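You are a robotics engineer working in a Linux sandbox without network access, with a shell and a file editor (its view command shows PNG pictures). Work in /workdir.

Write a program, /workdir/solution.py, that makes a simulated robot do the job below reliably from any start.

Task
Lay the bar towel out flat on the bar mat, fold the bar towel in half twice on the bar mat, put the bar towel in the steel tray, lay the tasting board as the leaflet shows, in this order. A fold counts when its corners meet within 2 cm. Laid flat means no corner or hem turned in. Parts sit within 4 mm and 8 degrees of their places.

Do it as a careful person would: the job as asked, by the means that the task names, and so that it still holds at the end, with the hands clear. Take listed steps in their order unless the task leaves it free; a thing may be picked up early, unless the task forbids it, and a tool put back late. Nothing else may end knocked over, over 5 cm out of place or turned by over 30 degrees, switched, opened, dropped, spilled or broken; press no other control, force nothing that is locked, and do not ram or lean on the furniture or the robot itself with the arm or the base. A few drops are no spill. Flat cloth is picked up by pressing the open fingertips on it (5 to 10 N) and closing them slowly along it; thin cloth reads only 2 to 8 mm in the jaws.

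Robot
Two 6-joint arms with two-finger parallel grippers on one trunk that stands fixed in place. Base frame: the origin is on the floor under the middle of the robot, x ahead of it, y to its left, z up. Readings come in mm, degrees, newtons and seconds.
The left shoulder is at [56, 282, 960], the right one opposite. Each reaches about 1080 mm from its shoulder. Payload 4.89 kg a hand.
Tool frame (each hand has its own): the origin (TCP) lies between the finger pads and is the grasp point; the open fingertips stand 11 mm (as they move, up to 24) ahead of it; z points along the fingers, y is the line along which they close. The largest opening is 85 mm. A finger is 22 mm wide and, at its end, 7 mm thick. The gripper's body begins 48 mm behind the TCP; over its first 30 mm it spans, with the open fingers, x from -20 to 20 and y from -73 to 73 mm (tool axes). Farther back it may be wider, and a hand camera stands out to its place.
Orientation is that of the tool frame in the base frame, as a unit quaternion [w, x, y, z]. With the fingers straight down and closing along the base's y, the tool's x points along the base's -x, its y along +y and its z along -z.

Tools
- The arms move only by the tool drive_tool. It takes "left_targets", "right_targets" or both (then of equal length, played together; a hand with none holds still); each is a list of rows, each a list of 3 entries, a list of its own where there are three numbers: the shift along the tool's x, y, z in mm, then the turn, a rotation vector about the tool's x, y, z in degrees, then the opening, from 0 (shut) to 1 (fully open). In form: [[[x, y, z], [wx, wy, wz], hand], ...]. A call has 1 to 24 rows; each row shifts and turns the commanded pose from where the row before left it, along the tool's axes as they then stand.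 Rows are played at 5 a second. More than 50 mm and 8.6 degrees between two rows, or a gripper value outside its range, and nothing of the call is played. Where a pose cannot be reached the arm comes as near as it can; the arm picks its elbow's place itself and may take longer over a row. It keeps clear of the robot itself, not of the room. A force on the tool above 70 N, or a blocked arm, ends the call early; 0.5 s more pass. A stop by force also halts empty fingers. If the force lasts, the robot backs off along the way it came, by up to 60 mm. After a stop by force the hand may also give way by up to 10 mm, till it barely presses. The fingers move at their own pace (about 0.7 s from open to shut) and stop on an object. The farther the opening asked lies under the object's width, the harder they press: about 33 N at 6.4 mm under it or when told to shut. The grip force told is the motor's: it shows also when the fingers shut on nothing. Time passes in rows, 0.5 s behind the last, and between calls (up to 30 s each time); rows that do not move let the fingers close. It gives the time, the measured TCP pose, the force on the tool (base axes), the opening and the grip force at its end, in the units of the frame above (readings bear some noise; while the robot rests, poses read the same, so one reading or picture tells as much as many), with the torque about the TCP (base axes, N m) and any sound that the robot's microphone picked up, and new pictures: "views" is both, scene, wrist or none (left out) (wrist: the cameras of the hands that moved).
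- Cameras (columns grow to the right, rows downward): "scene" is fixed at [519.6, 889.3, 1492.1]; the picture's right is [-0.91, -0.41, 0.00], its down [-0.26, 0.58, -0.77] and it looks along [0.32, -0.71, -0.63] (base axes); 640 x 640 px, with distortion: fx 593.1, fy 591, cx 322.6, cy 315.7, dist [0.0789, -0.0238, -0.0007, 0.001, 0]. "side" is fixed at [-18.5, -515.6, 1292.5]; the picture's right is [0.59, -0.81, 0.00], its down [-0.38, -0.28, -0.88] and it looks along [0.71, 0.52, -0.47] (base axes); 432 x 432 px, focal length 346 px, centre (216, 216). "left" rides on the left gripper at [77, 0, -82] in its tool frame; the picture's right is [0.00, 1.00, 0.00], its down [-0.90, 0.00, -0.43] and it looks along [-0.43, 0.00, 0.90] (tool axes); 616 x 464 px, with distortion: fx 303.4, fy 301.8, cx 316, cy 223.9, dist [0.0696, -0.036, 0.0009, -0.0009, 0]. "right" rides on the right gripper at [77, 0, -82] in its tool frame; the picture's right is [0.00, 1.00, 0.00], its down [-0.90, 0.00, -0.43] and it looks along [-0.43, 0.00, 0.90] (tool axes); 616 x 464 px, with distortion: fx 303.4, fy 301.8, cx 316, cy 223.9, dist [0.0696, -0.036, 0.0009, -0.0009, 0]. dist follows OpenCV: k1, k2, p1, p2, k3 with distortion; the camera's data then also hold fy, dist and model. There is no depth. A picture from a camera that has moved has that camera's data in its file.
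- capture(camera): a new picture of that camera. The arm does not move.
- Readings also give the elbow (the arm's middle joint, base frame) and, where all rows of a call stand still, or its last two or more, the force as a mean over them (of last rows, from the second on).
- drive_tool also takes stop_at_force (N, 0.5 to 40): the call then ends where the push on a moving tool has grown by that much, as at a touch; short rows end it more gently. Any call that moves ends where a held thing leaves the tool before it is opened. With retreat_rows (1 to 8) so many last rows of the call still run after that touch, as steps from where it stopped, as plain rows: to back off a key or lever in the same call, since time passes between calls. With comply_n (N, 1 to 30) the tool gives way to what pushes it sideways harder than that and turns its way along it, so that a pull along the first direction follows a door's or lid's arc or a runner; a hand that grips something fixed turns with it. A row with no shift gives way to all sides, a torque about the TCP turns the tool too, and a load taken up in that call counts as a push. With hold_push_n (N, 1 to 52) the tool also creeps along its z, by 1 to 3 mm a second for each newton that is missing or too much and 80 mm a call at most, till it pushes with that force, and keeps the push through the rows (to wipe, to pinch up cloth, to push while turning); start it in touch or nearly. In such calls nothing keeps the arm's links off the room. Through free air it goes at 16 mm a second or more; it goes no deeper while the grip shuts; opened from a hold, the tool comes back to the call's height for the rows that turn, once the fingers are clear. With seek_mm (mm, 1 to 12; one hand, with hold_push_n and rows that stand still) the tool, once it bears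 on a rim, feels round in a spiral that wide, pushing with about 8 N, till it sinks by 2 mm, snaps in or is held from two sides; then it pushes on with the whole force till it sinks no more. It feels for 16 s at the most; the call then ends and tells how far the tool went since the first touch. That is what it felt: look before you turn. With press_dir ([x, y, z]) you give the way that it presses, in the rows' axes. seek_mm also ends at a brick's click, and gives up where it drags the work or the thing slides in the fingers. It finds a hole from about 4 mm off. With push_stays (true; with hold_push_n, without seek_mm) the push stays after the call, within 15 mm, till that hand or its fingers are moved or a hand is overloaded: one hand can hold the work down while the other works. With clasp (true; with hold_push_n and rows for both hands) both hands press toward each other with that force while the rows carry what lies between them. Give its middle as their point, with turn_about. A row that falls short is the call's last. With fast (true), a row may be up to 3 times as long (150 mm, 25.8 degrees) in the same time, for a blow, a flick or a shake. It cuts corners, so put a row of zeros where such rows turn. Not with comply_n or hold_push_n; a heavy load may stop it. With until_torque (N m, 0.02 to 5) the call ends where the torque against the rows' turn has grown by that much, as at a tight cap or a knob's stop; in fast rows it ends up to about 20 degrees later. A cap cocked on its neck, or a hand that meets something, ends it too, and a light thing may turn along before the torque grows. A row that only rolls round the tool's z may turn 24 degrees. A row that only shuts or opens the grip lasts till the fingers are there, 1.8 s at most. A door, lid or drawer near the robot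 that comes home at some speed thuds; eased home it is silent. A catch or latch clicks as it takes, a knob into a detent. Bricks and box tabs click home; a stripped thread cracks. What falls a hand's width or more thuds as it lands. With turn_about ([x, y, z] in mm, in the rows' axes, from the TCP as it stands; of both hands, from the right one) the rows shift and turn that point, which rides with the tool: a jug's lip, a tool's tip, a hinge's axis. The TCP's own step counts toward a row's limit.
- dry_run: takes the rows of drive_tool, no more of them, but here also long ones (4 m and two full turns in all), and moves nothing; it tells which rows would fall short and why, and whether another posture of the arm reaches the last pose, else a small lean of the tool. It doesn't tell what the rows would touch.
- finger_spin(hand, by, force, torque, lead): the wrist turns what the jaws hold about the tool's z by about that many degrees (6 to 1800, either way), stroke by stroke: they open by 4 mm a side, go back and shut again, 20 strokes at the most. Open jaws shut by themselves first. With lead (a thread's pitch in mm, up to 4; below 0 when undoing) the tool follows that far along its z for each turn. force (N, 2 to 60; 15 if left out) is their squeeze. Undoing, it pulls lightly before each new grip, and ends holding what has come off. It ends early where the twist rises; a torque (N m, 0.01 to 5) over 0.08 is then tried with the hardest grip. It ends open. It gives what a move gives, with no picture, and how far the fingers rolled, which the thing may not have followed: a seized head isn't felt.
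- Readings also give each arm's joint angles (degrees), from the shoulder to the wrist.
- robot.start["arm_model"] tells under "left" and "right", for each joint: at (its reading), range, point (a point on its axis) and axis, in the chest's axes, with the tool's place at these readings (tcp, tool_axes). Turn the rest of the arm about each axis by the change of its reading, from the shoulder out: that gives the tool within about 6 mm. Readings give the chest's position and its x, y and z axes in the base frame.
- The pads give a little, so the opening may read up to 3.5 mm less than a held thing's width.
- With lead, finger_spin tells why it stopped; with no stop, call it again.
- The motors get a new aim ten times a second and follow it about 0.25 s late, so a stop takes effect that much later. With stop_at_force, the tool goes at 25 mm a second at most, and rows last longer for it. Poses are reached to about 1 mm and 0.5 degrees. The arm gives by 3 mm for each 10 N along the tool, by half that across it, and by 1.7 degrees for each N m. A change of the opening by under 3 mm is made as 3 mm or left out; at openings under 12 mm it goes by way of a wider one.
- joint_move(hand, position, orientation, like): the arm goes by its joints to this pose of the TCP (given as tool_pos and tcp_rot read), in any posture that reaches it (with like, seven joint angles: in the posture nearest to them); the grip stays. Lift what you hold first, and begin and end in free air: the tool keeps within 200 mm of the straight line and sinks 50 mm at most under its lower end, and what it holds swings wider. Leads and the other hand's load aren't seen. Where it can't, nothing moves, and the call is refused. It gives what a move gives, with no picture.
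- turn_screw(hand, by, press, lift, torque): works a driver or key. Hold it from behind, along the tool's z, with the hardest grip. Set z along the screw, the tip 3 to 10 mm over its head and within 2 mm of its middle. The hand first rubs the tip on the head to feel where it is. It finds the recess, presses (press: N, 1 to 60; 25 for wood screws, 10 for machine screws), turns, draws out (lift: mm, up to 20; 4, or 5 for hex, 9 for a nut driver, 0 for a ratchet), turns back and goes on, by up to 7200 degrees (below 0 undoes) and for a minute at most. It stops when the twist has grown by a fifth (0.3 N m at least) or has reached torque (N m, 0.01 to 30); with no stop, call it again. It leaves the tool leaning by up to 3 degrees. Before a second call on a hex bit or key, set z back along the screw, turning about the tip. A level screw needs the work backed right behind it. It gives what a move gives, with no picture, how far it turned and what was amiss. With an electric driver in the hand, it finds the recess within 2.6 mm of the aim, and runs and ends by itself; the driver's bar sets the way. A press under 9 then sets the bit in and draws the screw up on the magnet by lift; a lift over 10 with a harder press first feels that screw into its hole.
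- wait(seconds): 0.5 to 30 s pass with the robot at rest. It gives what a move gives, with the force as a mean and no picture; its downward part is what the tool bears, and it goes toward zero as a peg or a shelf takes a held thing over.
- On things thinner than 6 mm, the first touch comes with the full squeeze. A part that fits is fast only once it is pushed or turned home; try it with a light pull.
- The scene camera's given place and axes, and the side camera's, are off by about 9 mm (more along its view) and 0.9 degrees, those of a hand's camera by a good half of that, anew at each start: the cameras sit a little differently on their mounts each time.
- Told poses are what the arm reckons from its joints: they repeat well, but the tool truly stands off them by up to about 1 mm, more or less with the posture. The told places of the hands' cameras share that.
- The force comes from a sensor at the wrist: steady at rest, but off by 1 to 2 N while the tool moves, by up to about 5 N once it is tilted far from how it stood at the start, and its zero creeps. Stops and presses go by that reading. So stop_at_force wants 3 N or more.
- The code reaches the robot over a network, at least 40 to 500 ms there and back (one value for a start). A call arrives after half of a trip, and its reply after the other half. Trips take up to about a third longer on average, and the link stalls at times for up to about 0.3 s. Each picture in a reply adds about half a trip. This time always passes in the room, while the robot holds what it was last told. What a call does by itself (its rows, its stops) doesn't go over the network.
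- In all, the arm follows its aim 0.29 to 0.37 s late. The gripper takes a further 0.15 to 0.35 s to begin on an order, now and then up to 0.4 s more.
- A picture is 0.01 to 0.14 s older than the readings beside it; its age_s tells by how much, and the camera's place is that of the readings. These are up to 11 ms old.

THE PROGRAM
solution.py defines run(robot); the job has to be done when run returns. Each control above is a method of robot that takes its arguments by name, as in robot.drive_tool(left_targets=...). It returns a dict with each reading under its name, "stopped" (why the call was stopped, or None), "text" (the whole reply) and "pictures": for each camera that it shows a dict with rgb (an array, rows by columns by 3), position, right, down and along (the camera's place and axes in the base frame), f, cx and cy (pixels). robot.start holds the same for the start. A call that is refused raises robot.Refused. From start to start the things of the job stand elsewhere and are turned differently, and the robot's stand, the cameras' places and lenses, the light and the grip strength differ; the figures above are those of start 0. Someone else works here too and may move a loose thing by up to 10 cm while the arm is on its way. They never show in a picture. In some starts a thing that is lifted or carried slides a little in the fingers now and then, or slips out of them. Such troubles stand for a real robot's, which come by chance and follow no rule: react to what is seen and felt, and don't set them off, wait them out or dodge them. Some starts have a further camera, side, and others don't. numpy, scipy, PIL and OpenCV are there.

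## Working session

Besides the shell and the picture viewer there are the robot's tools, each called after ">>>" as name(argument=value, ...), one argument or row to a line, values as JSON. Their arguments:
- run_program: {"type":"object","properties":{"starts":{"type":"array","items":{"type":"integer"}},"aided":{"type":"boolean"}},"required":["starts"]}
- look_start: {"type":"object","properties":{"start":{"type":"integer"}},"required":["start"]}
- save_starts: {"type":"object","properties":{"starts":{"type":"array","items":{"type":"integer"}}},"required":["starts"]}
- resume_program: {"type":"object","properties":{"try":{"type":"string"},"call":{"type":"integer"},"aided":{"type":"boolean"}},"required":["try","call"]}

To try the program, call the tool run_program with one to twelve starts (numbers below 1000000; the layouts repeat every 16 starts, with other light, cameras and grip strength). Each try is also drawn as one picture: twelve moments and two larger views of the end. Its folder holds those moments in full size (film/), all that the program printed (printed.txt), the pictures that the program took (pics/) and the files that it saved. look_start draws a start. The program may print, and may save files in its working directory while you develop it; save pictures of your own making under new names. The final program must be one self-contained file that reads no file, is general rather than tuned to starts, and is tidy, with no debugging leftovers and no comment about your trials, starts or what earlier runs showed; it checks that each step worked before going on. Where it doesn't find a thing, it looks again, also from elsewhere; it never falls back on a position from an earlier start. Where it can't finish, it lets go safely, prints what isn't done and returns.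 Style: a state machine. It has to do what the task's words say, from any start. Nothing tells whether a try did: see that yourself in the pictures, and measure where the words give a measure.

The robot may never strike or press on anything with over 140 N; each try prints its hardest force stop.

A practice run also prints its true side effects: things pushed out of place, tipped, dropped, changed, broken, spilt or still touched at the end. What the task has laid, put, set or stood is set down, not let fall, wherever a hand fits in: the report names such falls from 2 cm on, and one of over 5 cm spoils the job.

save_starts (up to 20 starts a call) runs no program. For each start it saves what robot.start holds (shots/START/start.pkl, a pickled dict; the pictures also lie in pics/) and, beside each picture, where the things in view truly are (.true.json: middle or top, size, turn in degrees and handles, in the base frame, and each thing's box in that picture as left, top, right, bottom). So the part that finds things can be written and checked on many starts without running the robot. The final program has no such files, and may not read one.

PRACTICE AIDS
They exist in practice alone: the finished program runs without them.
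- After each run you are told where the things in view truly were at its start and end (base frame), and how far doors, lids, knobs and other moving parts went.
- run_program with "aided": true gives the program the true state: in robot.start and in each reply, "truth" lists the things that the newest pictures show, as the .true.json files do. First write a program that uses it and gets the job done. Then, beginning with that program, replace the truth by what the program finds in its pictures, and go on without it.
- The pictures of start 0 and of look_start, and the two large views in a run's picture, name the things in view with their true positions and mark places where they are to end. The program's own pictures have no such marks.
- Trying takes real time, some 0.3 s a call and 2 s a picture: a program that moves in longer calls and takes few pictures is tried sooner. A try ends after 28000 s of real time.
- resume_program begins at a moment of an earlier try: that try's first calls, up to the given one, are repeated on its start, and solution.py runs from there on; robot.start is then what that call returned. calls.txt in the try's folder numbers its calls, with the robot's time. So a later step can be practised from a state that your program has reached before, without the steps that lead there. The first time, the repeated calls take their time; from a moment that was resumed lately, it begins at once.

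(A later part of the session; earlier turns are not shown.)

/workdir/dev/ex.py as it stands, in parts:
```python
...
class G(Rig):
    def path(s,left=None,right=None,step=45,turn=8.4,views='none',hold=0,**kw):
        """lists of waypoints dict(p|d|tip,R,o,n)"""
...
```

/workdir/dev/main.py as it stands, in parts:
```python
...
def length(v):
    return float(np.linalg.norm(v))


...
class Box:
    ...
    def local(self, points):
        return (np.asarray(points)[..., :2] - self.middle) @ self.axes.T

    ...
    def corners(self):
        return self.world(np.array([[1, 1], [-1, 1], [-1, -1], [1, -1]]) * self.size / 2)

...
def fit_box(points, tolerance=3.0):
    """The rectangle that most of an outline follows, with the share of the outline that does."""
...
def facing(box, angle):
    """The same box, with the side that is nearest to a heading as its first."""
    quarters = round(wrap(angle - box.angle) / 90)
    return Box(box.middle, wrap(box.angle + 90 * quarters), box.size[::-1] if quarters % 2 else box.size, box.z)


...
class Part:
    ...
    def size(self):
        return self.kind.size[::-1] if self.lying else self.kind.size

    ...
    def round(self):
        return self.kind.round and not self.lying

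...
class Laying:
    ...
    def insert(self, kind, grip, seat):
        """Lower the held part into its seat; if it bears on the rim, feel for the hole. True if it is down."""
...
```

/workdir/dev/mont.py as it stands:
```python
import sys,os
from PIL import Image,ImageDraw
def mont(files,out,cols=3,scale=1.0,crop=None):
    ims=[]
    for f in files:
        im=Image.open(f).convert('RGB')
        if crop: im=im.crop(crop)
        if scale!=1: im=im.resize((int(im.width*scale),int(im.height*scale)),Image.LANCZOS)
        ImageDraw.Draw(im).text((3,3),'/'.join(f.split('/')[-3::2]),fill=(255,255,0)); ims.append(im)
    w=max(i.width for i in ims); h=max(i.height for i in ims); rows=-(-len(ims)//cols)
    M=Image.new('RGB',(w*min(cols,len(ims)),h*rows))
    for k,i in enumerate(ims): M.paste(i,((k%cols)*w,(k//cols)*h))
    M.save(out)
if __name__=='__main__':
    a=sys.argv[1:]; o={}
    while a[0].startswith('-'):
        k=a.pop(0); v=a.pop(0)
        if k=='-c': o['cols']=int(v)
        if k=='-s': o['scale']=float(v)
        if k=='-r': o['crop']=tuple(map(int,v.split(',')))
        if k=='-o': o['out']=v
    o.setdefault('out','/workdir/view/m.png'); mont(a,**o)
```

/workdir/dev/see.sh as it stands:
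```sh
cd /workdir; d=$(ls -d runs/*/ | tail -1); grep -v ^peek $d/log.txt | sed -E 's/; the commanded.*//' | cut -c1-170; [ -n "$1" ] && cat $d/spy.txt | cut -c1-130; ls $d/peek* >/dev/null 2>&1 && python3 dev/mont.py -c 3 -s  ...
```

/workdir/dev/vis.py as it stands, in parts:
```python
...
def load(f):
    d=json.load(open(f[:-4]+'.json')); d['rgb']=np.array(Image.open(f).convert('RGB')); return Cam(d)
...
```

>>> resume_program(
  try="064_start165",
  call=89,
  aided=true,
)

```text
start 165: the program ran to its end; ended at 410 s after 37 calls; force stops 0; side effects: none; picture: runs/065_start165/film.png
truly, at the start (base frame, mm): bar towel middle [945.0, -341.0, 761.0], its own corners [[885.0, -362.0, 741.0], [950.0, -431.0, 759.0], [985.0, -422.0, 744.0], [872.0, -274.0, 741.0]], 20% lying open; bar mat top [800.0, -10.0, 744.0], turned -90.0 degrees; towel tray top [725.0, -375.0, 744.0], turned -90.0 degrees; yellow taster glass middle [938.0, 353.0, 776.0], turned -81.0 degrees; yellow name block middle [875.0, 358.0, 756.0], turned -107.0 degrees; red taster glass middle [959.0, 512.0, 776.0], turned -91.0 degrees; red name block middle [800.0, 259.0, 756.0], turned -108.0 degrees; black taster glass middle [905.0, 234.0, 776.0], turned -62.0 degrees; black name block middle [796.0, 512.0, 756.0], turned -62.0 degrees; blue taster glass middle [920.0, 436.0, 776.0], turned -113.0 degrees; blue name block middle [805.0, 371.0, 756.0], turned -108.0 degrees; steel tray middle [725.0, -375.0, 751.0], turned -90.0 degrees; tasting board middle [705.0, 370.0, 755.0], turned -90.0 degrees
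truly, at the end (base frame, mm): bar towel middle [734.0, -363.0, 748.0], its own corners [[791.0, -279.0, 745.0], [776.0, -284.0, 751.0], [790.0, -283.0, 752.0], [789.0, -277.0, 745.0]], 27% lying open; bar mat top [800.0, -10.0, 744.0], turned -90.0 degrees; towel tray top [725.0, -375.0, 744.0], turned -90.0 degrees; yellow taster glass middle [938.0, 353.0, 776.0], turned -81.0 degrees; yellow name block middle [875.0, 358.0, 756.0], turned -107.0 degrees; red taster glass middle [959.0, 512.0, 776.0], turned -91.0 degrees; red name block middle [800.0, 259.0, 756.0], turned -108.0 degrees; black taster glass middle [905.0, 234.0, 776.0], turned -62.0 degrees; black name block middle [796.0, 512.0, 756.0], turned -62.0 degrees; blue taster glass middle [920.0, 436.0, 776.0], turned -113.0 degrees; blue name block middle [805.0, 371.0, 756.0], turned -108.0 degrees; steel tray middle [725.0, -375.0, 751.0], turned -90.0 degrees; tasting board middle [705.0, 370.0, 755.0], turned -90.0 degrees
```

```bash
cd /workdir; bash dev/see.sh
```

```text
VARIANT stow=1
301s #1 NEAT? [698. -21.] -0.3 [251. 166.] 98 [253. 169.] [5. 3. 9. 1.] o 84.8 85.1
301s #1 depth 22.9 o 84.8 85.1
   5 (822 61 746) (575 61 758) (567 63 760) (818 63 746) open 0.51 top 760 64.0 [ 1. -1.  2.]
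317s #7 grip 34.8 34.9 o 2.4 2.4
   7 (822 61 746) (573 58 757) (564 59 761) (818 63 746) open 0.51 top 761 2.4 [ 1. -1.  2.]
325s #9 laid [793.  41. 759.] o 2.9 2.4
   9 (822 61 745) (801 57 778) (804 58 783) (821 60 747) open 0.26 top 783 2.9 [-1. -0.  4.]
   10 (822 61 745) (808 57 774) (812 57 780) (821 62 746) open 0.26 top 781 20.0 [-0.  0. -0.]
   11 (822 61 745) (816 59 751) (829 60 751) (821 63 745) open 0.26 top 771 70.7 [ 0. -1. -0.]
   12 (822 61 745) (816 59 751) (829 60 751) (821 63 745) open 0.26 top 771 70.7 [ 0.  0. -0.]
== 0 fold2 t335 #13 real769 (822 61 745) (816 59 751) (829 60 751) (821 63 745) open 0.26 top 771
[763. -22.] -2.4 [129. 167.] 0.99 [132. 171.] SPREAD 13 13
[822.  61.] -1,2 -6,-2 7,-1 top 771
356s #19 grip 34.8 o 85.1 2.4
356s #19 nip o 85.1 2.4
   21 [822.  61.] -2,2 -8,-2 5,-2 top 811 80.3 2.4
367s #23 grip 34.5 o 4.0 2.4
367s #23 under left o 4.0 2.4
   24 [822.  61.] -2,2 -13,-1 2,-2 top 798 4.0 39.7
   27 [822.  61.] -3,3 -15,0 -1,1 top 813 4.0 80.0
384s #29 grip 34.1 o 4.0 4.0
384s #29 under right o 4.0 4.0
   29 [822.  61.] -3,3 -15,1 -1,1 top 813 4.0 4.0
   30 [ 857. -284.] 2,1 22,1 28,1 top 900 4.0 4.0
   31 [ 784. -280.] -3,3 -15,-3 0,-3 top 800 4.0 4.0
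True
== 1 tray t410 #37 real998 (791 -279 745) (776 -284 751) (790 -283 752) (789 -277 745) open 0.27 top 766
[ 739. -367.] 5.2 [127. 167.] 0.95 [131. 173.] SPREAD 16 17
[ 791. -279.] -2,2 -15,-5 -1,-4 top 766
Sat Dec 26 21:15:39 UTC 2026
```

```bash
cd /workdir; ls runs/065_start165 runs/065_start165/pics; python3 - <<'E'
from PIL import Image
import glob
f=sorted(glob.glob('/workdir/runs/065_start165/pics/*right.png'))[-2:]
ims=[Image.open(x) for x in f]
m=Image.new('RGB',(1232,464))
for i,im in enumerate(ims): m.paste(im,(616*i,0))
m.save('/workdir/view/m.png')
E
```

```text
runs/065_start165:
calls.txt
film
film.png
log.txt
pics
printed.txt
solution.py
spy.txt
top00.png
top01.png

runs/065_start165/pics:
120_left.json
120_left.png
120_right.json
120_right.png
121_left.json
121_left.png
121_right.json
121_right.png
135_left.json
135_left.png
135_right.json
135_right.png
162_right.json
162_right.png
163_right.json
163_right.png
```

View /workdir/view/m.png

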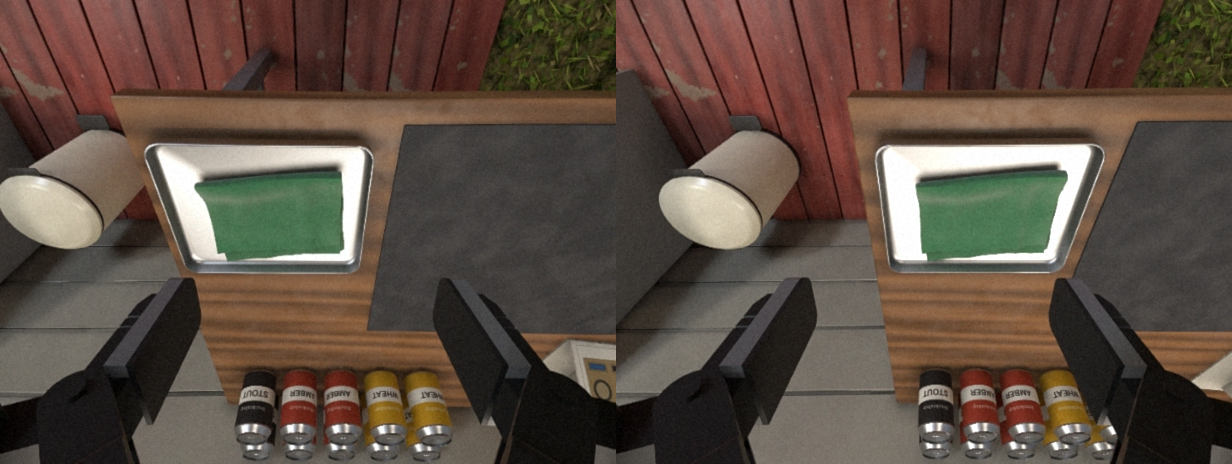

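```bash
cd /workdir; ls runs/*/outline*.pkl | wc -l; cat > dev/outl.py <<'E'
import sys,glob,pickle,numpy as np
sys.path.insert(0,'/workdir/dev'); from main import *
np.set_printoptions(precision=0,suppress=True,linewidth=200)
rows=[]
for f in sorted(glob.glob('/workdir/runs/*/outline*.pkl')):
    st,o,t=pickle.load(open(f,'rb')); c=np.array(t['own_corners'])
    if st=='FIRST_FOLD': continue
    if length(o.mean(0)-c[:,:2].mean(0))>200: continue
    b,share=fit_box(o); b=facing(b,0); l=b.local(o)
    sp=max(length(a-q) for a in c for q in c)
    left=l[(l[:,1]>b.size[1]/2-30)]; right=l[(l[:,1]<-b.size[1]/2+30)]
    far=l[l[:,0]>b.size[0]/2-30]
    gaps=[np.linalg.norm(o-k,axis=1).min() for k in b.corners()]
    cl=b.local(c[np.argsort(c[:,2])]); 
    rows.append((sp,f"{f[14:26]} {st[:4]} {'T' if o.mean(0)[1]<-250 else 'm'} sp {sp:3.0f} share {share:.2f} size {b.size} Lleft {np.ptp(left[:,0]):.0f} Lright {np.ptp(right[:,0]):.0f} Wfar {np.ptp(far[:,1]):.0f} gaps {np.round(gaps)} top {t['top_z']:.0f} x {cl[:,0]-b.size[0]/2} y {cl[:,1]-b.size[1]/2}"))
for r in sorted(rows): print(r[1])
E
python3 dev/outl.py
```

```text
37
064_start167 SECO m sp   7 share 0.93 size [128. 164.] Lleft 128 Lright 129 Wfar 166 gaps [4. 2. 2. 1.] top 762 x [-6. -4. -3. -3.] y [ 0.  0. -3. -4.]
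064_start167 STOW T sp   7 share 1.00 size [124. 164.] Lleft 126 Lright 126 Wfar 165 gaps [3. 2. 3. 0.] top 761 x [-2.  3.  2. -0.] y [-4.  1. -2.  0.]
064_start162 SECO m sp   8 share 0.96 size [127. 164.] Lleft 127 Lright 127 Wfar 164 gaps [4. 3. 2. 1.] top 763 x [-6. -3. -1. -3.] y [-3.  0. -4. -3.]
064_start162 STOW m sp   8 share 0.97 size [129. 164.] Lleft 130 Lright 128 Wfar 166 gaps [3. 2. 3. 1.] top 759 x [-7. -2. -1. -5.] y [-3.  2. -2. -0.]
064_start162 STOW m sp  10 share 0.97 size [127. 165.] Lleft 129 Lright 127 Wfar 167 gaps [3. 2. 3. 1.] top 762 x [-9. -4. -3. -1.] y [-5.  2. -0. -2.]
064_start166 SECO m sp  11 share 0.97 size [125. 166.] Lleft 127 Lright 125 Wfar 165 gaps [3. 2. 2. 2.] top 760 x [1. 0. 1. 0.] y [-3. -0. -3. -1.]
064_start156 SECO m sp  12 share 0.97 size [127. 166.] Lleft 129 Lright 125 Wfar 167 gaps [2. 2. 2. 1.] top 761 x [-1. -0.  2. -0.] y [ -4.  -3. -12.  -3.]
064_start163 STOW T sp  13 share 0.95 size [126. 164.] Lleft 129 Lright 127 Wfar 165 gaps [2. 3. 3. 4.] top 761 x [-8. -2.  2. -1.] y [-0.  5. -2.  2.]
064_start162 STOW T sp  13 share 0.97 size [126. 164.] Lleft 128 Lright 127 Wfar 166 gaps [2. 3. 4. 1.] top 761 x [-11.  -2.  -4.   1.] y [-2.  4.  1. -1.]
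064_start159 STOW T sp  14 share 0.95 size [126. 165.] Lleft 126 Lright 129 Wfar 167 gaps [4. 4. 3. 1.] top 763 x [ 3. -8. -6. -6.] y [-6. -2.  5.  2.]
064_start163 STOW m sp  15 share 0.96 size [128. 164.] Lleft 129 Lright 129 Wfar 166 gaps [2. 3. 3. 3.] top 761 x [-8. -5.  1. -1.] y [-6.  3. -4.  1.]
064_start157 SECO m sp  15 share 0.96 size [124. 163.] Lleft 126 Lright 123 Wfar 162 gaps [4. 2. 2. 2.] top 767 x [-12.   3. -12.  -2.] y [ 0. -0. -1. -5.]
064_start159 STOW m sp  16 share 0.93 size [129. 165.] Lleft 131 Lright 128 Wfar 169 gaps [7. 3. 4. 1.] top 765 x [  1. -14. -11. -10.] y [-6. -4.  3.  2.]
064_start163 SECO m sp  17 share 0.96 size [128. 163.] Lleft 130 Lright 127 Wfar 163 gaps [3. 3. 3. 4.] top 764 x [-6. -7. -1.  0.] y [ 5.  4. -0. -3.]
064_start165 STOW m sp  17 share 0.95 size [129. 161.] Lleft 131 Lright 128 Wfar 164 gaps [0. 5. 3. 1.] top 768 x [ -6. -10. -14.   3.] y [0. 7. 3. 4.]
064_start159 STOW m sp  18 share 0.91 size [131. 165.] Lleft 133 Lright 129 Wfar 170 gaps [8. 4. 4. 3.] top 764 x [  1. -15. -10. -12.] y [-5. -0.  2.  3.]
064_start156 STOW m sp  18 share 0.97 size [129. 164.] Lleft 131 Lright 129 Wfar 168 gaps [4. 1. 2. 3.] top 765 x [ -5.   2. -12. -13.] y [ -5.  -3. -11.  -4.]
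064_start165 STOW m sp  18 share 0.96 size [128. 162.] Lleft 131 Lright 128 Wfar 166 gaps [1. 3. 2. 2.] top 769 x [ -7. -12. -14.   4.] y [3. 7. 3. 4.]
064_start165 SECO m sp  18 share 0.94 size [127. 164.] Lleft 133 Lright 126 Wfar 165 gaps [1. 1. 1. 3.] top 769 x [-11. -12. -10.   5.] y [3. 4. 2. 0.]
064_start159 SECO m sp  18 share 0.93 size [126. 163.] Lleft 130 Lright 125 Wfar 163 gaps [6. 1. 1. 4.] top 766 x [  1. -17. -14.  -8.] y [-4. -0.  2. -3.]
064_start166 STOW m sp  20 share 0.92 size [132. 167.] Lleft 131 Lright 136 Wfar 171 gaps [1. 5. 0. 7.] top 767 x [ -5.   1. -16. -17.] y [-1.  2. -6. -5.]
064_start166 STOW T sp  23 share 0.91 size [128. 166.] Lleft 132 Lright 131 Wfar 169 gaps [2. 4. 1. 8.] top 765 x [  8.  -6. -13. -14.] y [ 3. -2. -5. -3.]
064_start156 STOW m sp  24 share 0.94 size [135. 163.] Lleft 136 Lright 134 Wfar 169 gaps [4. 2. 2. 6.] top 765 x [ -9.   0. -18. -21.] y [ -5.   1. -10.  -2.]
064_start156 STOW T sp  25 share 0.92 size [134. 163.] Lleft 132 Lright 137 Wfar 165 gaps [5. 5. 2. 5.] top 767 x [-21.   0. -20. -22.] y [ 0.  4. -8. -3.]
064_start163 STOW m sp  25 share 0.92 size [128. 165.] Lleft 133 Lright 128 Wfar 166 gaps [5. 3. 3. 4.] top 769 x [-12.  -8.  -0.  -3.] y [-4.  1. -6. -2.]
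064_start157 STOW T sp  36 share 0.73 size [123. 168.] Lleft 130 Lright 120 Wfar 167 gaps [6. 5. 5. 7.] top 769 x [ 12. -23.  -3. -17.] y [-13.  -3.  -1.   1.]
064_start157 STOW T sp  36 share 0.79 size [119. 165.] Lleft 120 Lright 128 Wfar 165 gaps [11.  4.  3.  7.] top 769 x [ 11. -24.  -4. -18.] y [-6.  1.  4.  5.]
064_start165 STOW T sp  39 share 0.88 size [128. 161.] Lleft 132 Lright 141 Wfar 163 gaps [1. 5. 5. 2.] top 776 x [-30.   1.   9. -12.] y [2. 7. 3. 5.]
064_start165 STOW T sp  39 share 0.89 size [127. 167.] Lleft 131 Lright 126 Wfar 175 gaps [2. 7. 7. 0.] top 776 x [-33.  -1.   6. -14.] y [-3.  1. -3. -0.]
```

```bash
cd /workdir; for r in 043 044 045 058 060 064; do for d in runs/${r}_*; do grep -B1 -A1 "== .* FIRST_FOLD" $d/log.txt | grep -E "NEAT|SPREAD" | sed -E 's/.*NEAT\? //; s/ o .*//' | paste - - ; done; done | awk '{print $NF, $0}' | sort -n | cut -d' ' -f2- | cut -c1-120
```

```text
[699. -20.] 0.2 [246. 167.] 95 [254. 170.] [5. 2. 6. 2.]	SPREAD 1
[697. -17.] 0.4 [249. 168.] 97 [255. 170.] [1. 8. 7. 1.]	SPREAD 2
[696. -16.] 0.3 [247. 166.] 95 [252. 170.] [5. 4. 7. 9.]	SPREAD 3
[698. -20.] 0.3 [253. 167.] 98 [255. 170.] [ 2.  4. 10.  1.]	SPREAD 3
[698. -21.] 0.1 [249. 168.] 95 [255. 171.] [ 2.  6. 10.  1.]	SPREAD 3
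[696. -16.] -1.1 [238. 168.] 87 [250. 172.] [ 2.  4. 10.  1.]	SPREAD 4
[697. -15.] 0.4 [251. 166.] 97 [256. 171.] [2. 7. 8. 5.]	SPREAD 4
[697. -19.] -0.5 [250. 167.] 99 [254. 170.] [1. 3. 5. 1.]	SPREAD 4
[697. -23.] 0.5 [249. 168.] 98 [252. 172.] [5. 4. 8. 0.]	SPREAD 4
[698. -20.] 0.7 [252. 169.] 96 [255. 172.] [ 1.  7. 11.  1.]	SPREAD 4
[699. -19.] -0.1 [246. 167.] 94 [254. 170.] [2. 7. 5. 2.]	SPREAD 4
[699. -19.] 0.2 [249. 168.] 97 [258. 170.] [3. 3. 3. 1.]	SPREAD 4
[696. -19.] 1.3 [249. 166.] 99 [254. 170.] [3. 2. 4. 1.]	SPREAD 5
[698. -19.] -0.2 [250. 168.] 98 [254. 171.] [4. 6. 6. 3.]	SPREAD 5
[698. -19.] 0.9 [251. 167.] 97 [257. 171.] [2. 2. 6. 3.]	SPREAD 5
[699. -18.] 0.3 [248. 170.] 97 [253. 172.] [1. 7. 5. 2.]	SPREAD 5
[699. -21.] -0.1 [249. 168.] 94 [252. 171.] [4. 4. 9. 2.]	SPREAD 5
[699. -21.] 0.8 [245. 167.] 96 [249. 170.] [ 2.  2. 10.  2.]	SPREAD 5
[700. -21.] 0.3 [252. 168.] 98 [255. 170.] [3. 6. 6. 5.]	SPREAD 5
[697. -16.] -0.1 [250. 167.] 96 [256. 171.] [2. 5. 8. 1.]	SPREAD 6
[697. -18.] 0.1 [250. 168.] 98 [253. 169.] [4. 2. 9. 1.]	SPREAD 6
[698. -16.] -0.6 [250. 167.] 95 [257. 170.] [4. 1. 6. 1.]	SPREAD 6
[698. -20.] -0.5 [251. 166.] 97 [253. 169.] [5. 4. 9. 1.]	SPREAD 6
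[696. -19.] 0.8 [247. 167.] 97 [249. 171.] [4. 7. 7. 2.]	SPREAD 7
[698. -21.] -0.2 [250. 168.] 94 [258. 170.] [3. 7. 0. 2.]	SPREAD 7
[698. -23.] 0.3 [251. 167.] 92 [258. 171.] [ 4.  2. 10.  8.]	SPREAD 7
[699. -20.] 0.1 [256. 167.] 93 [261. 168.] [1. 5. 9. 1.]	SPREAD 7
[700. -22.] 0.7 [255. 167.] 98 [259. 169.] [1. 6. 8. 3.]	SPREAD 7
[696. -21.] -0.3 [251. 167.] 97 [256. 170.] [ 6.  1. 10.  0.]	SPREAD 8
[696. -22.] 0.7 [253. 166.] 97 [257. 169.] [3. 6. 5. 1.]	SPREAD 8
[696. -18.] 0.2 [248. 168.] 93 [259. 171.] [2. 2. 8. 0.]	SPREAD 9
[697. -18.] 0.6 [249. 168.] 96 [255. 170.] [ 3.  1. 10.  1.]	SPREAD 9
[697. -19.] -1.0 [255. 166.] 89 [264. 169.] [ 1.  7. 11.  1.]	SPREAD 9
[700. -20.] -0.1 [249. 166.] 93 [258. 170.] [2. 9. 1. 1.]	SPREAD 9
[694. -19.] 0.9 [246. 168.] 93 [256. 171.] [4. 0. 7. 1.]	SPREAD 10
[695. -17.] 0.3 [250. 168.] 86 [259. 171.] [7. 1. 9. 3.]	SPREAD 13
[696. -16.] 0.1 [246. 168.] 87 [259. 172.] [2. 6. 8. 1.]	SPREAD 13
[699. -19.] -0.5 [254. 165.] 96 [263. 167.] [2. 3. 9. 2.]	SPREAD 13
[699. -16.] -0.0 [256. 166.] 94 [260. 167.] [ 2.  4. 11.  2.]	SPREAD 16
[700. -19.] 0.5 [239. 166.] 92 [250. 169.] [4. 4. 7. 1.]	SPREAD 22
[702. -11.] 1.9 [255. 167.] 82 [265. 176.] [11.  6.  3.  2.]	SPREAD 34
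[701. -10.] -1.4 [263. 166.] 73 [276. 172.] [ 7. 14.  1. 12.]	SPREAD 38
[760. -31.] 2.7 [257. 317.] 93 [264. 320.] [3. 2. 6. 1.]	SPREAD 257
[802. -25.] 0.1 [322. 257.] 81 [329. 263.] [8. 2. 5. 8.]	SPREAD 257
[807. -32.] 0.1 [312. 256.] 95 [314. 259.] [6. 1. 2. 6.]	SPREAD 259
```

```bash
cd /workdir; cat src/j_board.py
```

```text
# ---------------------------------------------------------------- laying the tasting board

CLEAR = 95.0                # carried this high, a part passes over all glasses


@dataclass(frozen=True, eq=False)
class Kind:
    name: str
    edges: np.ndarray   # of what has its colour
    pale: np.ndarray    # and of what is paler
    size: np.ndarray
    grip: float         # the fingertips' height over its foot
    row: float          # its seats: how far ahead of the board's middle they are,
    floor: float        # how high their floors lie over the table,
    depth: float        # how deep they are
    yaw: float          # and how the hand is turned there
    round: bool


GLASSES = Kind("taster glass", GLASS, GLASS_BODY, GLASS_SIZE, 36, WELL_ROW, BOARD_HEIGHT - WELL_DEPTH, WELL_DEPTH, 70, True)
BLOCKS = Kind("name block", BLOCK, LABELS, BLOCK_SIZE, 15, SLOT_ROW - 0.5, BOARD_HEIGHT, SLOT_RIM, 0, False)


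@dataclass(eq=False)
class Part:
    kind: Kind
    colour: str
    place: np.ndarray   # x, y, z and heading
    lying: bool = False
    score: float = 0.0

    @property
    def size(self):
        return self.kind.size[::-1] if self.lying else self.kind.size

    @property
    def round(self):
        return self.kind.round and not self.lying

    @property
    def edges(self):
        return toppled(self.kind.edges, self.kind.size) if self.lying else self.kind.edges

    def distance(self, points):
        """How far the points are from it."""
        local = Box(self.place[:2], self.place[3], self.size[:2]).local(points)
        if self.round:
            aside = np.linalg.norm(local, axis=1) - self.size[0] / 2
        else:
            aside = np.linalg.norm(np.maximum(np.abs(local) - self.size[:2] / 2, 0), axis=1)
        return np.hypot(np.maximum(aside, 0), np.maximum(points[:, 2] - self.place[2] - self.size[2], 0))

    def fit(self, view):
        """Set its place and score by a close view. If it lies, its heading becomes that of its top."""
        coloured, bright = Matcher([view], self.colour), Matcher([view], "bright")
        fits = [coloured.refine(self.edges, self.place + (0, 0, 0, flip), (8, 8, 0, 0 if self.round else 10))
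                for flip in ((0, 180) if self.lying else (0,))]
        pale = toppled(self.kind.pale, self.kind.size)
        self.place, self.score = max(fits, key=lambda fit: fit[1] + bright.scores(pale, *placed(fit[0][None]), 2.0)[0])


@dataclass
class Grip:
    """A held part's origin and axes, from the fingertips along the tool's axes."""
    origin: np.ndarray
    axes: np.ndarray

    def at(self, place, **pace):
        """The waypoint that puts the part at (x, y, z, heading)."""
        axes = turn((0, 0, 1), place[3]) @ self.axes.T
        return To(place[:3] - axes @ self.origin, axes, **pace)


def raised(place, by):
    return place + (0, 0, by, 0)


def hand_balls(gap):
    """Balls that cover the fingers and the camera, from the fingertips along the tool's axes, and their radii."""
    balls = [(x, side * (gap / 2 + out), -back, radius) for x in (-6, 6) for side in (1, -1)
             for out, back, radius in ((3.5, 6, 5), (6, 20, 8), (11, 36, 11), (19, 54, 13), (27, 76, 14))]
    return np.array(balls + [(85, y, -112, 22) for y in (-8, 8)], float)


class Laying:
    """The left hand at work on the tasting board."""

    def __init__(self, arms, mat):
        self.arms, self.mat = arms, mat
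        self.table = mat.z - MAT_THICKNESS
        self.board, self.order = None, None
        self.seated = set()
        self.vain = []          # parts that were not there when seen from close by
        self.asides = []        # how far aside the camera showed the parts that the fingers had centred

    def move(self, *waypoints, **options):
        return self.arms.move({"left": list(waypoints)}, **options)

    def look(self, point, up, lean, yaw=0.0):
        """A view with the open hand that high over a point of the table."""
        tip = vec(point, self.table + up)
        axes = self.arms.leaning("left", tip, yaw, lean)
        return self.arms.look({"left": (tip, hand_axes(yaw, lean) if axes is None else axes)})[0]

    def parts_seated(self):
        return [Part(kind, colour, self.seat(kind, colour)) for kind, colour in self.seated]

    def fit_board(self, view, guess=None):
        """Set the board's place by the edges that a view shows, near a guess or its last place. True if they are there."""
        start = vec(self.board.middle, self.table, self.board.angle) if guess is None else guess
        points = start[:3] + SEATS[:, 0] @ turn((0, 0, 1), start[3]).T
        pixels = view.project(points)
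        shown = view.sees(pixels) & (pixels[:, 1] < (FINGER_ROW - 0.035) * len(view.rgb))
        for part, share in itertools.product(self.parts_seated(), np.linspace(0, 0.4, 9)):
            shown &= part.distance(points + share * (view.position - points)) > 2
        if shown.sum() < 20:
            return False
        place, score = Matcher([view], "bright").refine(SEATS[shown], start, (5, 5, 0, 2.5))
        note('board', place.round(1).tolist(), round(score * 100))
        if score < (FAINT if length(place - start) < 3 else LIKELY):
            return False
        self.board = Box(place[:2], place[3], BOARD_SIZE, self.table)
        return True

    def find_board(self):
        """Find the board, first where it was last seen, then beside the mat; and fit its seats from close by."""
        if self.board and self.fit_board(self.look(self.board.middle + (10, 0), 150, 0)):
            return
        area = Box(self.mat.world((-40, self.mat.size[1] / 2 + 190)), self.mat.angle, vec(320, 380), self.table)
        for ahead, aside in ((-120, -30), (-40, 110), (-160, 110), (-40, -140)):
            view = self.look(area.world((ahead, aside)), 290, 12)
            place, score = Matcher([view], "bright").search(BOARD, area, 8, np.arange(-60, 61, 6))
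            note('search board', place, round(score * 100))
            if score > LIKELY and self.fit_board(self.look(place[:2] + (10, 0), 150, 0), place):
                return
        raise Trouble("the tasting board was not found")

    def read_leaflet(self):
        """Read the colours in the board's columns, until two views agree on them."""
        read = []
        for ahead, aside, up in ((140, -60, 210), (140, -150, 210), (140, 40, 210), (140, -240, 230), (70, -100, 260),
                                 (140, 130, 230), (70, -200, 260), (70, 0, 260)):
            self.order = order_on_leaflet(self.look(self.board.world((ahead, aside)), up, 25))
            if self.order and self.order in read:
                return
            read.append(self.order)
        raise Trouble("the leaflet could not be read")

    def seat(self, kind, colour):
        column = COLUMNS[self.order.index(colour)]
        return vec(self.board.world((kind.row, column)), self.table + kind.floor, self.board.angle)

    def check_seats(self, kind):
        """Look which parts of a kind sit down in their seats. True if all do."""
        views = [self.look(self.board.world(spot), 190, 4) for spot in ((-45, 65), (-10, -65))]
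        shown = kind.edges[kind.edges[:, 0, 2] > kind.depth]
        for colour in self.order:
            seat, matcher = self.seat(kind, colour), Matcher(views, colour)
            _, down = matcher.refine(shown, seat, (2, 2, 0, 0))
            _, perched = matcher.refine(shown, raised(seat, kind.depth), (4, 4, 0, 0))
            note('check', kind.name, colour, round(down * 100), round(perched * 100))
            if down > max(LIKELY, perched):
                self.seated.add((kind, colour))
            else:
                self.seated.discard((kind, colour))
        return not self.missing(kind)

    def missing(self, kind):
        return [colour for colour in self.order if (kind, colour) not in self.seated]

    def find_part(self, views, kind, colour):
        """The likeliest way in which the views show a part, standing or lying, on the table or the board."""
        table = Box(self.board.world((110, -30)), self.board.angle, vec(440, 680), self.table)
        board = replace(self.board, z=self.table + BOARD_HEIGHT)
        taken = self.parts_seated() + [part for part in self.vain if (part.kind, part.colour) == (kind, colour)]
        matcher, best = Matcher(views, colour), Part(kind, colour, None)
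        for (area, rise), lying in itertools.product(((table, 0), (board, 8)), (False, True)):
            part = Part(kind, colour, None, lying)
            angles = [0] if part.round else np.arange(-90, 90, 15)
            part.place, part.score = matcher.search(part.edges, area, 4, angles, rise)
            note('found', kind.name, colour, lying, part.place, round(part.score * 100))
            if self.mat.outside(part.place) < 0:
                part.place[2] = self.mat.z
            free = all(other.distance(part.place[None]) > 3 for other in taken)
            if part.score > (best.score if free else SURE):
                best = part
            if best.score > SURE:
                break
        return best

    def find_parts(self, kind, thorough):
        """The parts of a kind that are not yet seated: one at least, or if `thorough` as many as can be seen."""
        parts = [Part(kind, colour, None) for colour in self.missing(kind)]
        for spots in (((50, -70), (50, 100)), ((130, -190), (130, 0)), ((130, 200), (-40, 200)),
                      ((-60, -100), (-60, 60)), ((-20, -340), (20, -200))):
            views = [self.look(self.board.world(spot), 215, 18) for spot in spots]
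            parts = [part if part.score > SURE else
                     max(part, self.find_part(views, kind, part.colour), key=lambda part: part.score) for part in parts]
            if (all if thorough else any)(part.score > SURE for part in parts):
                break
        return [part for part in parts if part.score > LIKELY]

    def grasp(self, part, others):
        """The fingertips' place and the hand's axes that take a part with the most room, and that room."""
        width = part.size[1]
        height = max(part.size[2] / 2 - 10, 2) if part.lying else part.kind.grip
        tip = part.place[:3] + (0, 0, height - tip_retreat(width))
        balls = hand_balls(width + 16)
        best = (-math.inf, None, -math.inf)
        for yaw in range(-90, 91, 15) if part.round else [wrap(part.place[3], 180)]:
            axes = self.arms.leaning("left", tip + (0, 0, CLEAR + 10), yaw)
            if axes is not None:
                lifted = tip + (0, 0, max(FINGER_WIDTH / 2 * length(axes[:2, 2]) - height + 1, 0))
                points = lifted + balls[:, :3] @ axes.T
                room = min([(other.distance(points) - balls[:, 3]).min() for other in others] + [10])
                merit = room - abs(yaw) / 30 - 10 * length(axes[:2, 2])
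                best = (merit, To(lifted, axes), room) if merit > best[0] else best
        return best[1:]

    def sight(self, part, others):
        """Look at a part from close by and set its place right. False if it is not there."""
        for _ in range(3):
            grasp, _ = self.grasp(part, others)
            if grasp is None:
                return False
            before, back = replace(part), unit(grasp.axes[:, 0] * (1, 1, 0))
            part.fit(self.arms.look({"left": (vec(grasp.tip[:2], part.place[2] + CLEAR) + 25 * back, grasp.axes)})[0])
            note('close', part.colour, part.place, round(part.score * 100))
            if part.score < LIKELY:
                self.vain.append(before)
                return False
            if length((part.place - before.place)[:2]) < 6:
                return True
        return False

    def take(self, part, grasp):
        """Pick a part up at this waypoint. Gives the grip, or None."""
        arms, width = self.arms, part.size[1]
        above = vec(grasp.tip[:2], part.place[2] + CLEAR)
        self.move(To(above, grasp.axes, width + 16), To(rows=2))
        reached = self.move(To(grasp.tip, step=10), To(), stop_at_force=8)
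        if reached:
            self.move(To(gap=width - 12, rows=4), To(rows=3))
        note('gripped', reached)
        if not reached or abs(arms.opening("left") - width + 1) > 5:
            self.move(To(gap=width + 16), To(rows=3), To(above, step=20))
            return None
        axes = arms.axes("left")
        return Grip(axes.T @ (part.place[:3] - arms.tip("left")) * (1, 0, 1),
                    axes.T @ turn((0, 0, 1), heading(axes[:, 1]) - 90))

    def carry(self, grip, place, **options):
        """Take the held part over the others to a place in the air. False, with the hand open, if it got lost."""
        clear = vec(place[:2], self.table + CLEAR, place[3])
        carried = self.move(To(by=(0, 0, CLEAR - 5), step=20), grip.at(clear, step=30), grip.at(place, step=20),
                            To(rows=2), **options)
        if carried and self.arms.holds("left"):
            return True
        note('SLIP')
        if self.arms.holds("left"):
            self.move(To(by=(0, 0, -2 * CLEAR), step=10), stop_at_force=4)
        self.release(WIDEST - 20)
        return False

    def release(self, width):
        self.move(To(gap=width + 7, rows=2), To(rows=3), To(by=(0, 0, 25), step=10), To(by=(0, 0, 60)))

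    def set_down(self, part, grip, place):
        """Set the held part down on a level spot. True if it got there."""
        if not self.carry(grip, raised(place, 20)):
            return False
        self.move(grip.at(raised(place, -20), step=3), stop_at_force=3)
        self.move(To(rows=4), hold_push_n=3, press_dir=self.downward())
        self.release(part.size[1])
        return True

    def downward(self):
        return (-self.arms.axes("left")[2]).tolist()

    def height_over(self, grip, place):
        return (self.arms.tip("left") + self.arms.axes("left") @ grip.origin)[2] - place[2]

    def shift_in_hand(self, view, part, grip):
        """How far the view shows the held part off its place in the grip, and the score of that."""
        tip, axes = self.arms.tip("left"), self.arms.axes("left")

        def poses_of(shifts):
            return tip + (at_height(shifts, 0) + grip.origin) @ axes.T, np.tile(axes @ grip.axes, (len(shifts), 1, 1))

        shift, score = Matcher([view], part.colour).refine(part.edges, (0, 0), (4, 3), poses_of)
        note('in hand', shift.round(1).tolist(), round(score * 100))
        self.asides.append(shift[1])
        return vec(shift[0], np.median(self.asides), 0), score

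    def insert(self, kind, grip, seat):
        """Lower the held part into its seat; if it bears on the rim, feel for the hole. True if it is down."""
        self.move(grip.at(raised(seat, kind.depth + 5), step=10), To(rows=2))
        self.move(grip.at(raised(seat, -12), step=2.5), stop_at_force=4)
        self.move(To(rows=6), hold_push_n=4, press_dir=self.downward())
        first = high = self.height_over(grip, seat)
        note('down', high, self.arms.force("left"))
        if high > 2.5:
            self.move(To(rows=10), hold_push_n=8, seek_mm=4, press_dir=self.downward())
            high = self.height_over(grip, seat)
            note('sought', high, self.arms.force("left"))
        return -6 < high < max(3.0, first - 0.7 * kind.depth)

    def put(self, part, grip, wary):
        """Set the held part in its seat. True if it went in; if not, it is put back where it stood.

        When `wary`, it is also put back if it has slid in the fingers.
        """
        kind, turned = part.kind, vec(0, 0, 0, part.kind.yaw)
        home = vec(part.place[:3], heading(self.arms.axes("left")[:, 1]) - 90)
        for aim in (0, -1.2, 1.2):
            if not self.carry(grip, raised(self.seat(kind, part.colour) + turned, 35 if kind.round else 48), look=True):
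                return False
            snapshot('hover')
            view = self.arms.view("left")
            shift, score = self.shift_in_hand(view, part, grip)
            if not self.fit_board(view) or (wary and (score < FAINT or abs(shift[0]) > 3.5)):
                break
            if self.insert(kind, replace(grip, origin=grip.origin + shift + (aim, 0, 0)), self.seat(kind, part.colour) + turned):
                self.release(part.size[1])
                snapshot('put')
                return True
        note('PUT BACK')
        self.set_down(part, grip, home if self.board.outside(home) > 0 else self.spare_spot(home[3]))
        return False

    def spare_spot(self, angle):
        return vec(self.mat.world((-75, self.mat.size[1] / 2 - 110)), self.mat.z, angle)

    def stand_up(self, part, grip):
        """Lay the held, fallen part on the mat, take it again aslant and tip it upright."""
        kind, yaw = part.kind, heading(self.arms.axes("left")[:, 1]) - 90
        part.place = self.spare_spot(self.mat.angle + math.copysign(90, yaw))
        if not (self.set_down(part, grip, part.place) and self.sight(part, [])):
            return
        snapshot('lying')
        tip = part.place[:3] + (0, 0, max(part.size[2] / 2 - 5, 10))
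        grip = self.take(part, To(tip, hand_axes(part.place[3], -50)))
        if grip:
            foot = grip.origin + grip.axes @ (-kind.size[2] / 2, 0, kind.size[0] / 2)
            self.set_down(part, Grip(foot, grip.axes @ TOPPLE), part.place)
            snapshot('stood')

    def lay(self, kind):
        """Seat all parts of a kind that are not yet seated."""
        failures = Counter()
        while self.missing(kind):
            parts = self.find_parts(kind, thorough=bool(failures))
            if not parts:
                raise Trouble(f"the {self.missing(kind)[0]} {kind.name} was not found")
            others = {part: [other for other in parts if other is not part] + self.parts_seated() for part in parts}
            part = max(parts, key=lambda part: min(self.grasp(part, others[part])[1], 3) - 10 * failures[part.colour])
            if failures[part.colour] > 6:
                raise Trouble(f"the {part.colour} {kind.name} could not be seated")
            note('TAKE', part.colour, kind.name)
            grip = self.sight(part, others[part]) and self.take(part, self.grasp(part, others[part])[0])
            if grip and not part.lying and self.put(part, grip, wary=failures[part.colour] < 2):
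                self.seated.add((kind, part.colour))
                continue
            failures[part.colour] += 1
            if grip and part.lying:
                self.stand_up(part, grip)
            self.find_board()
```

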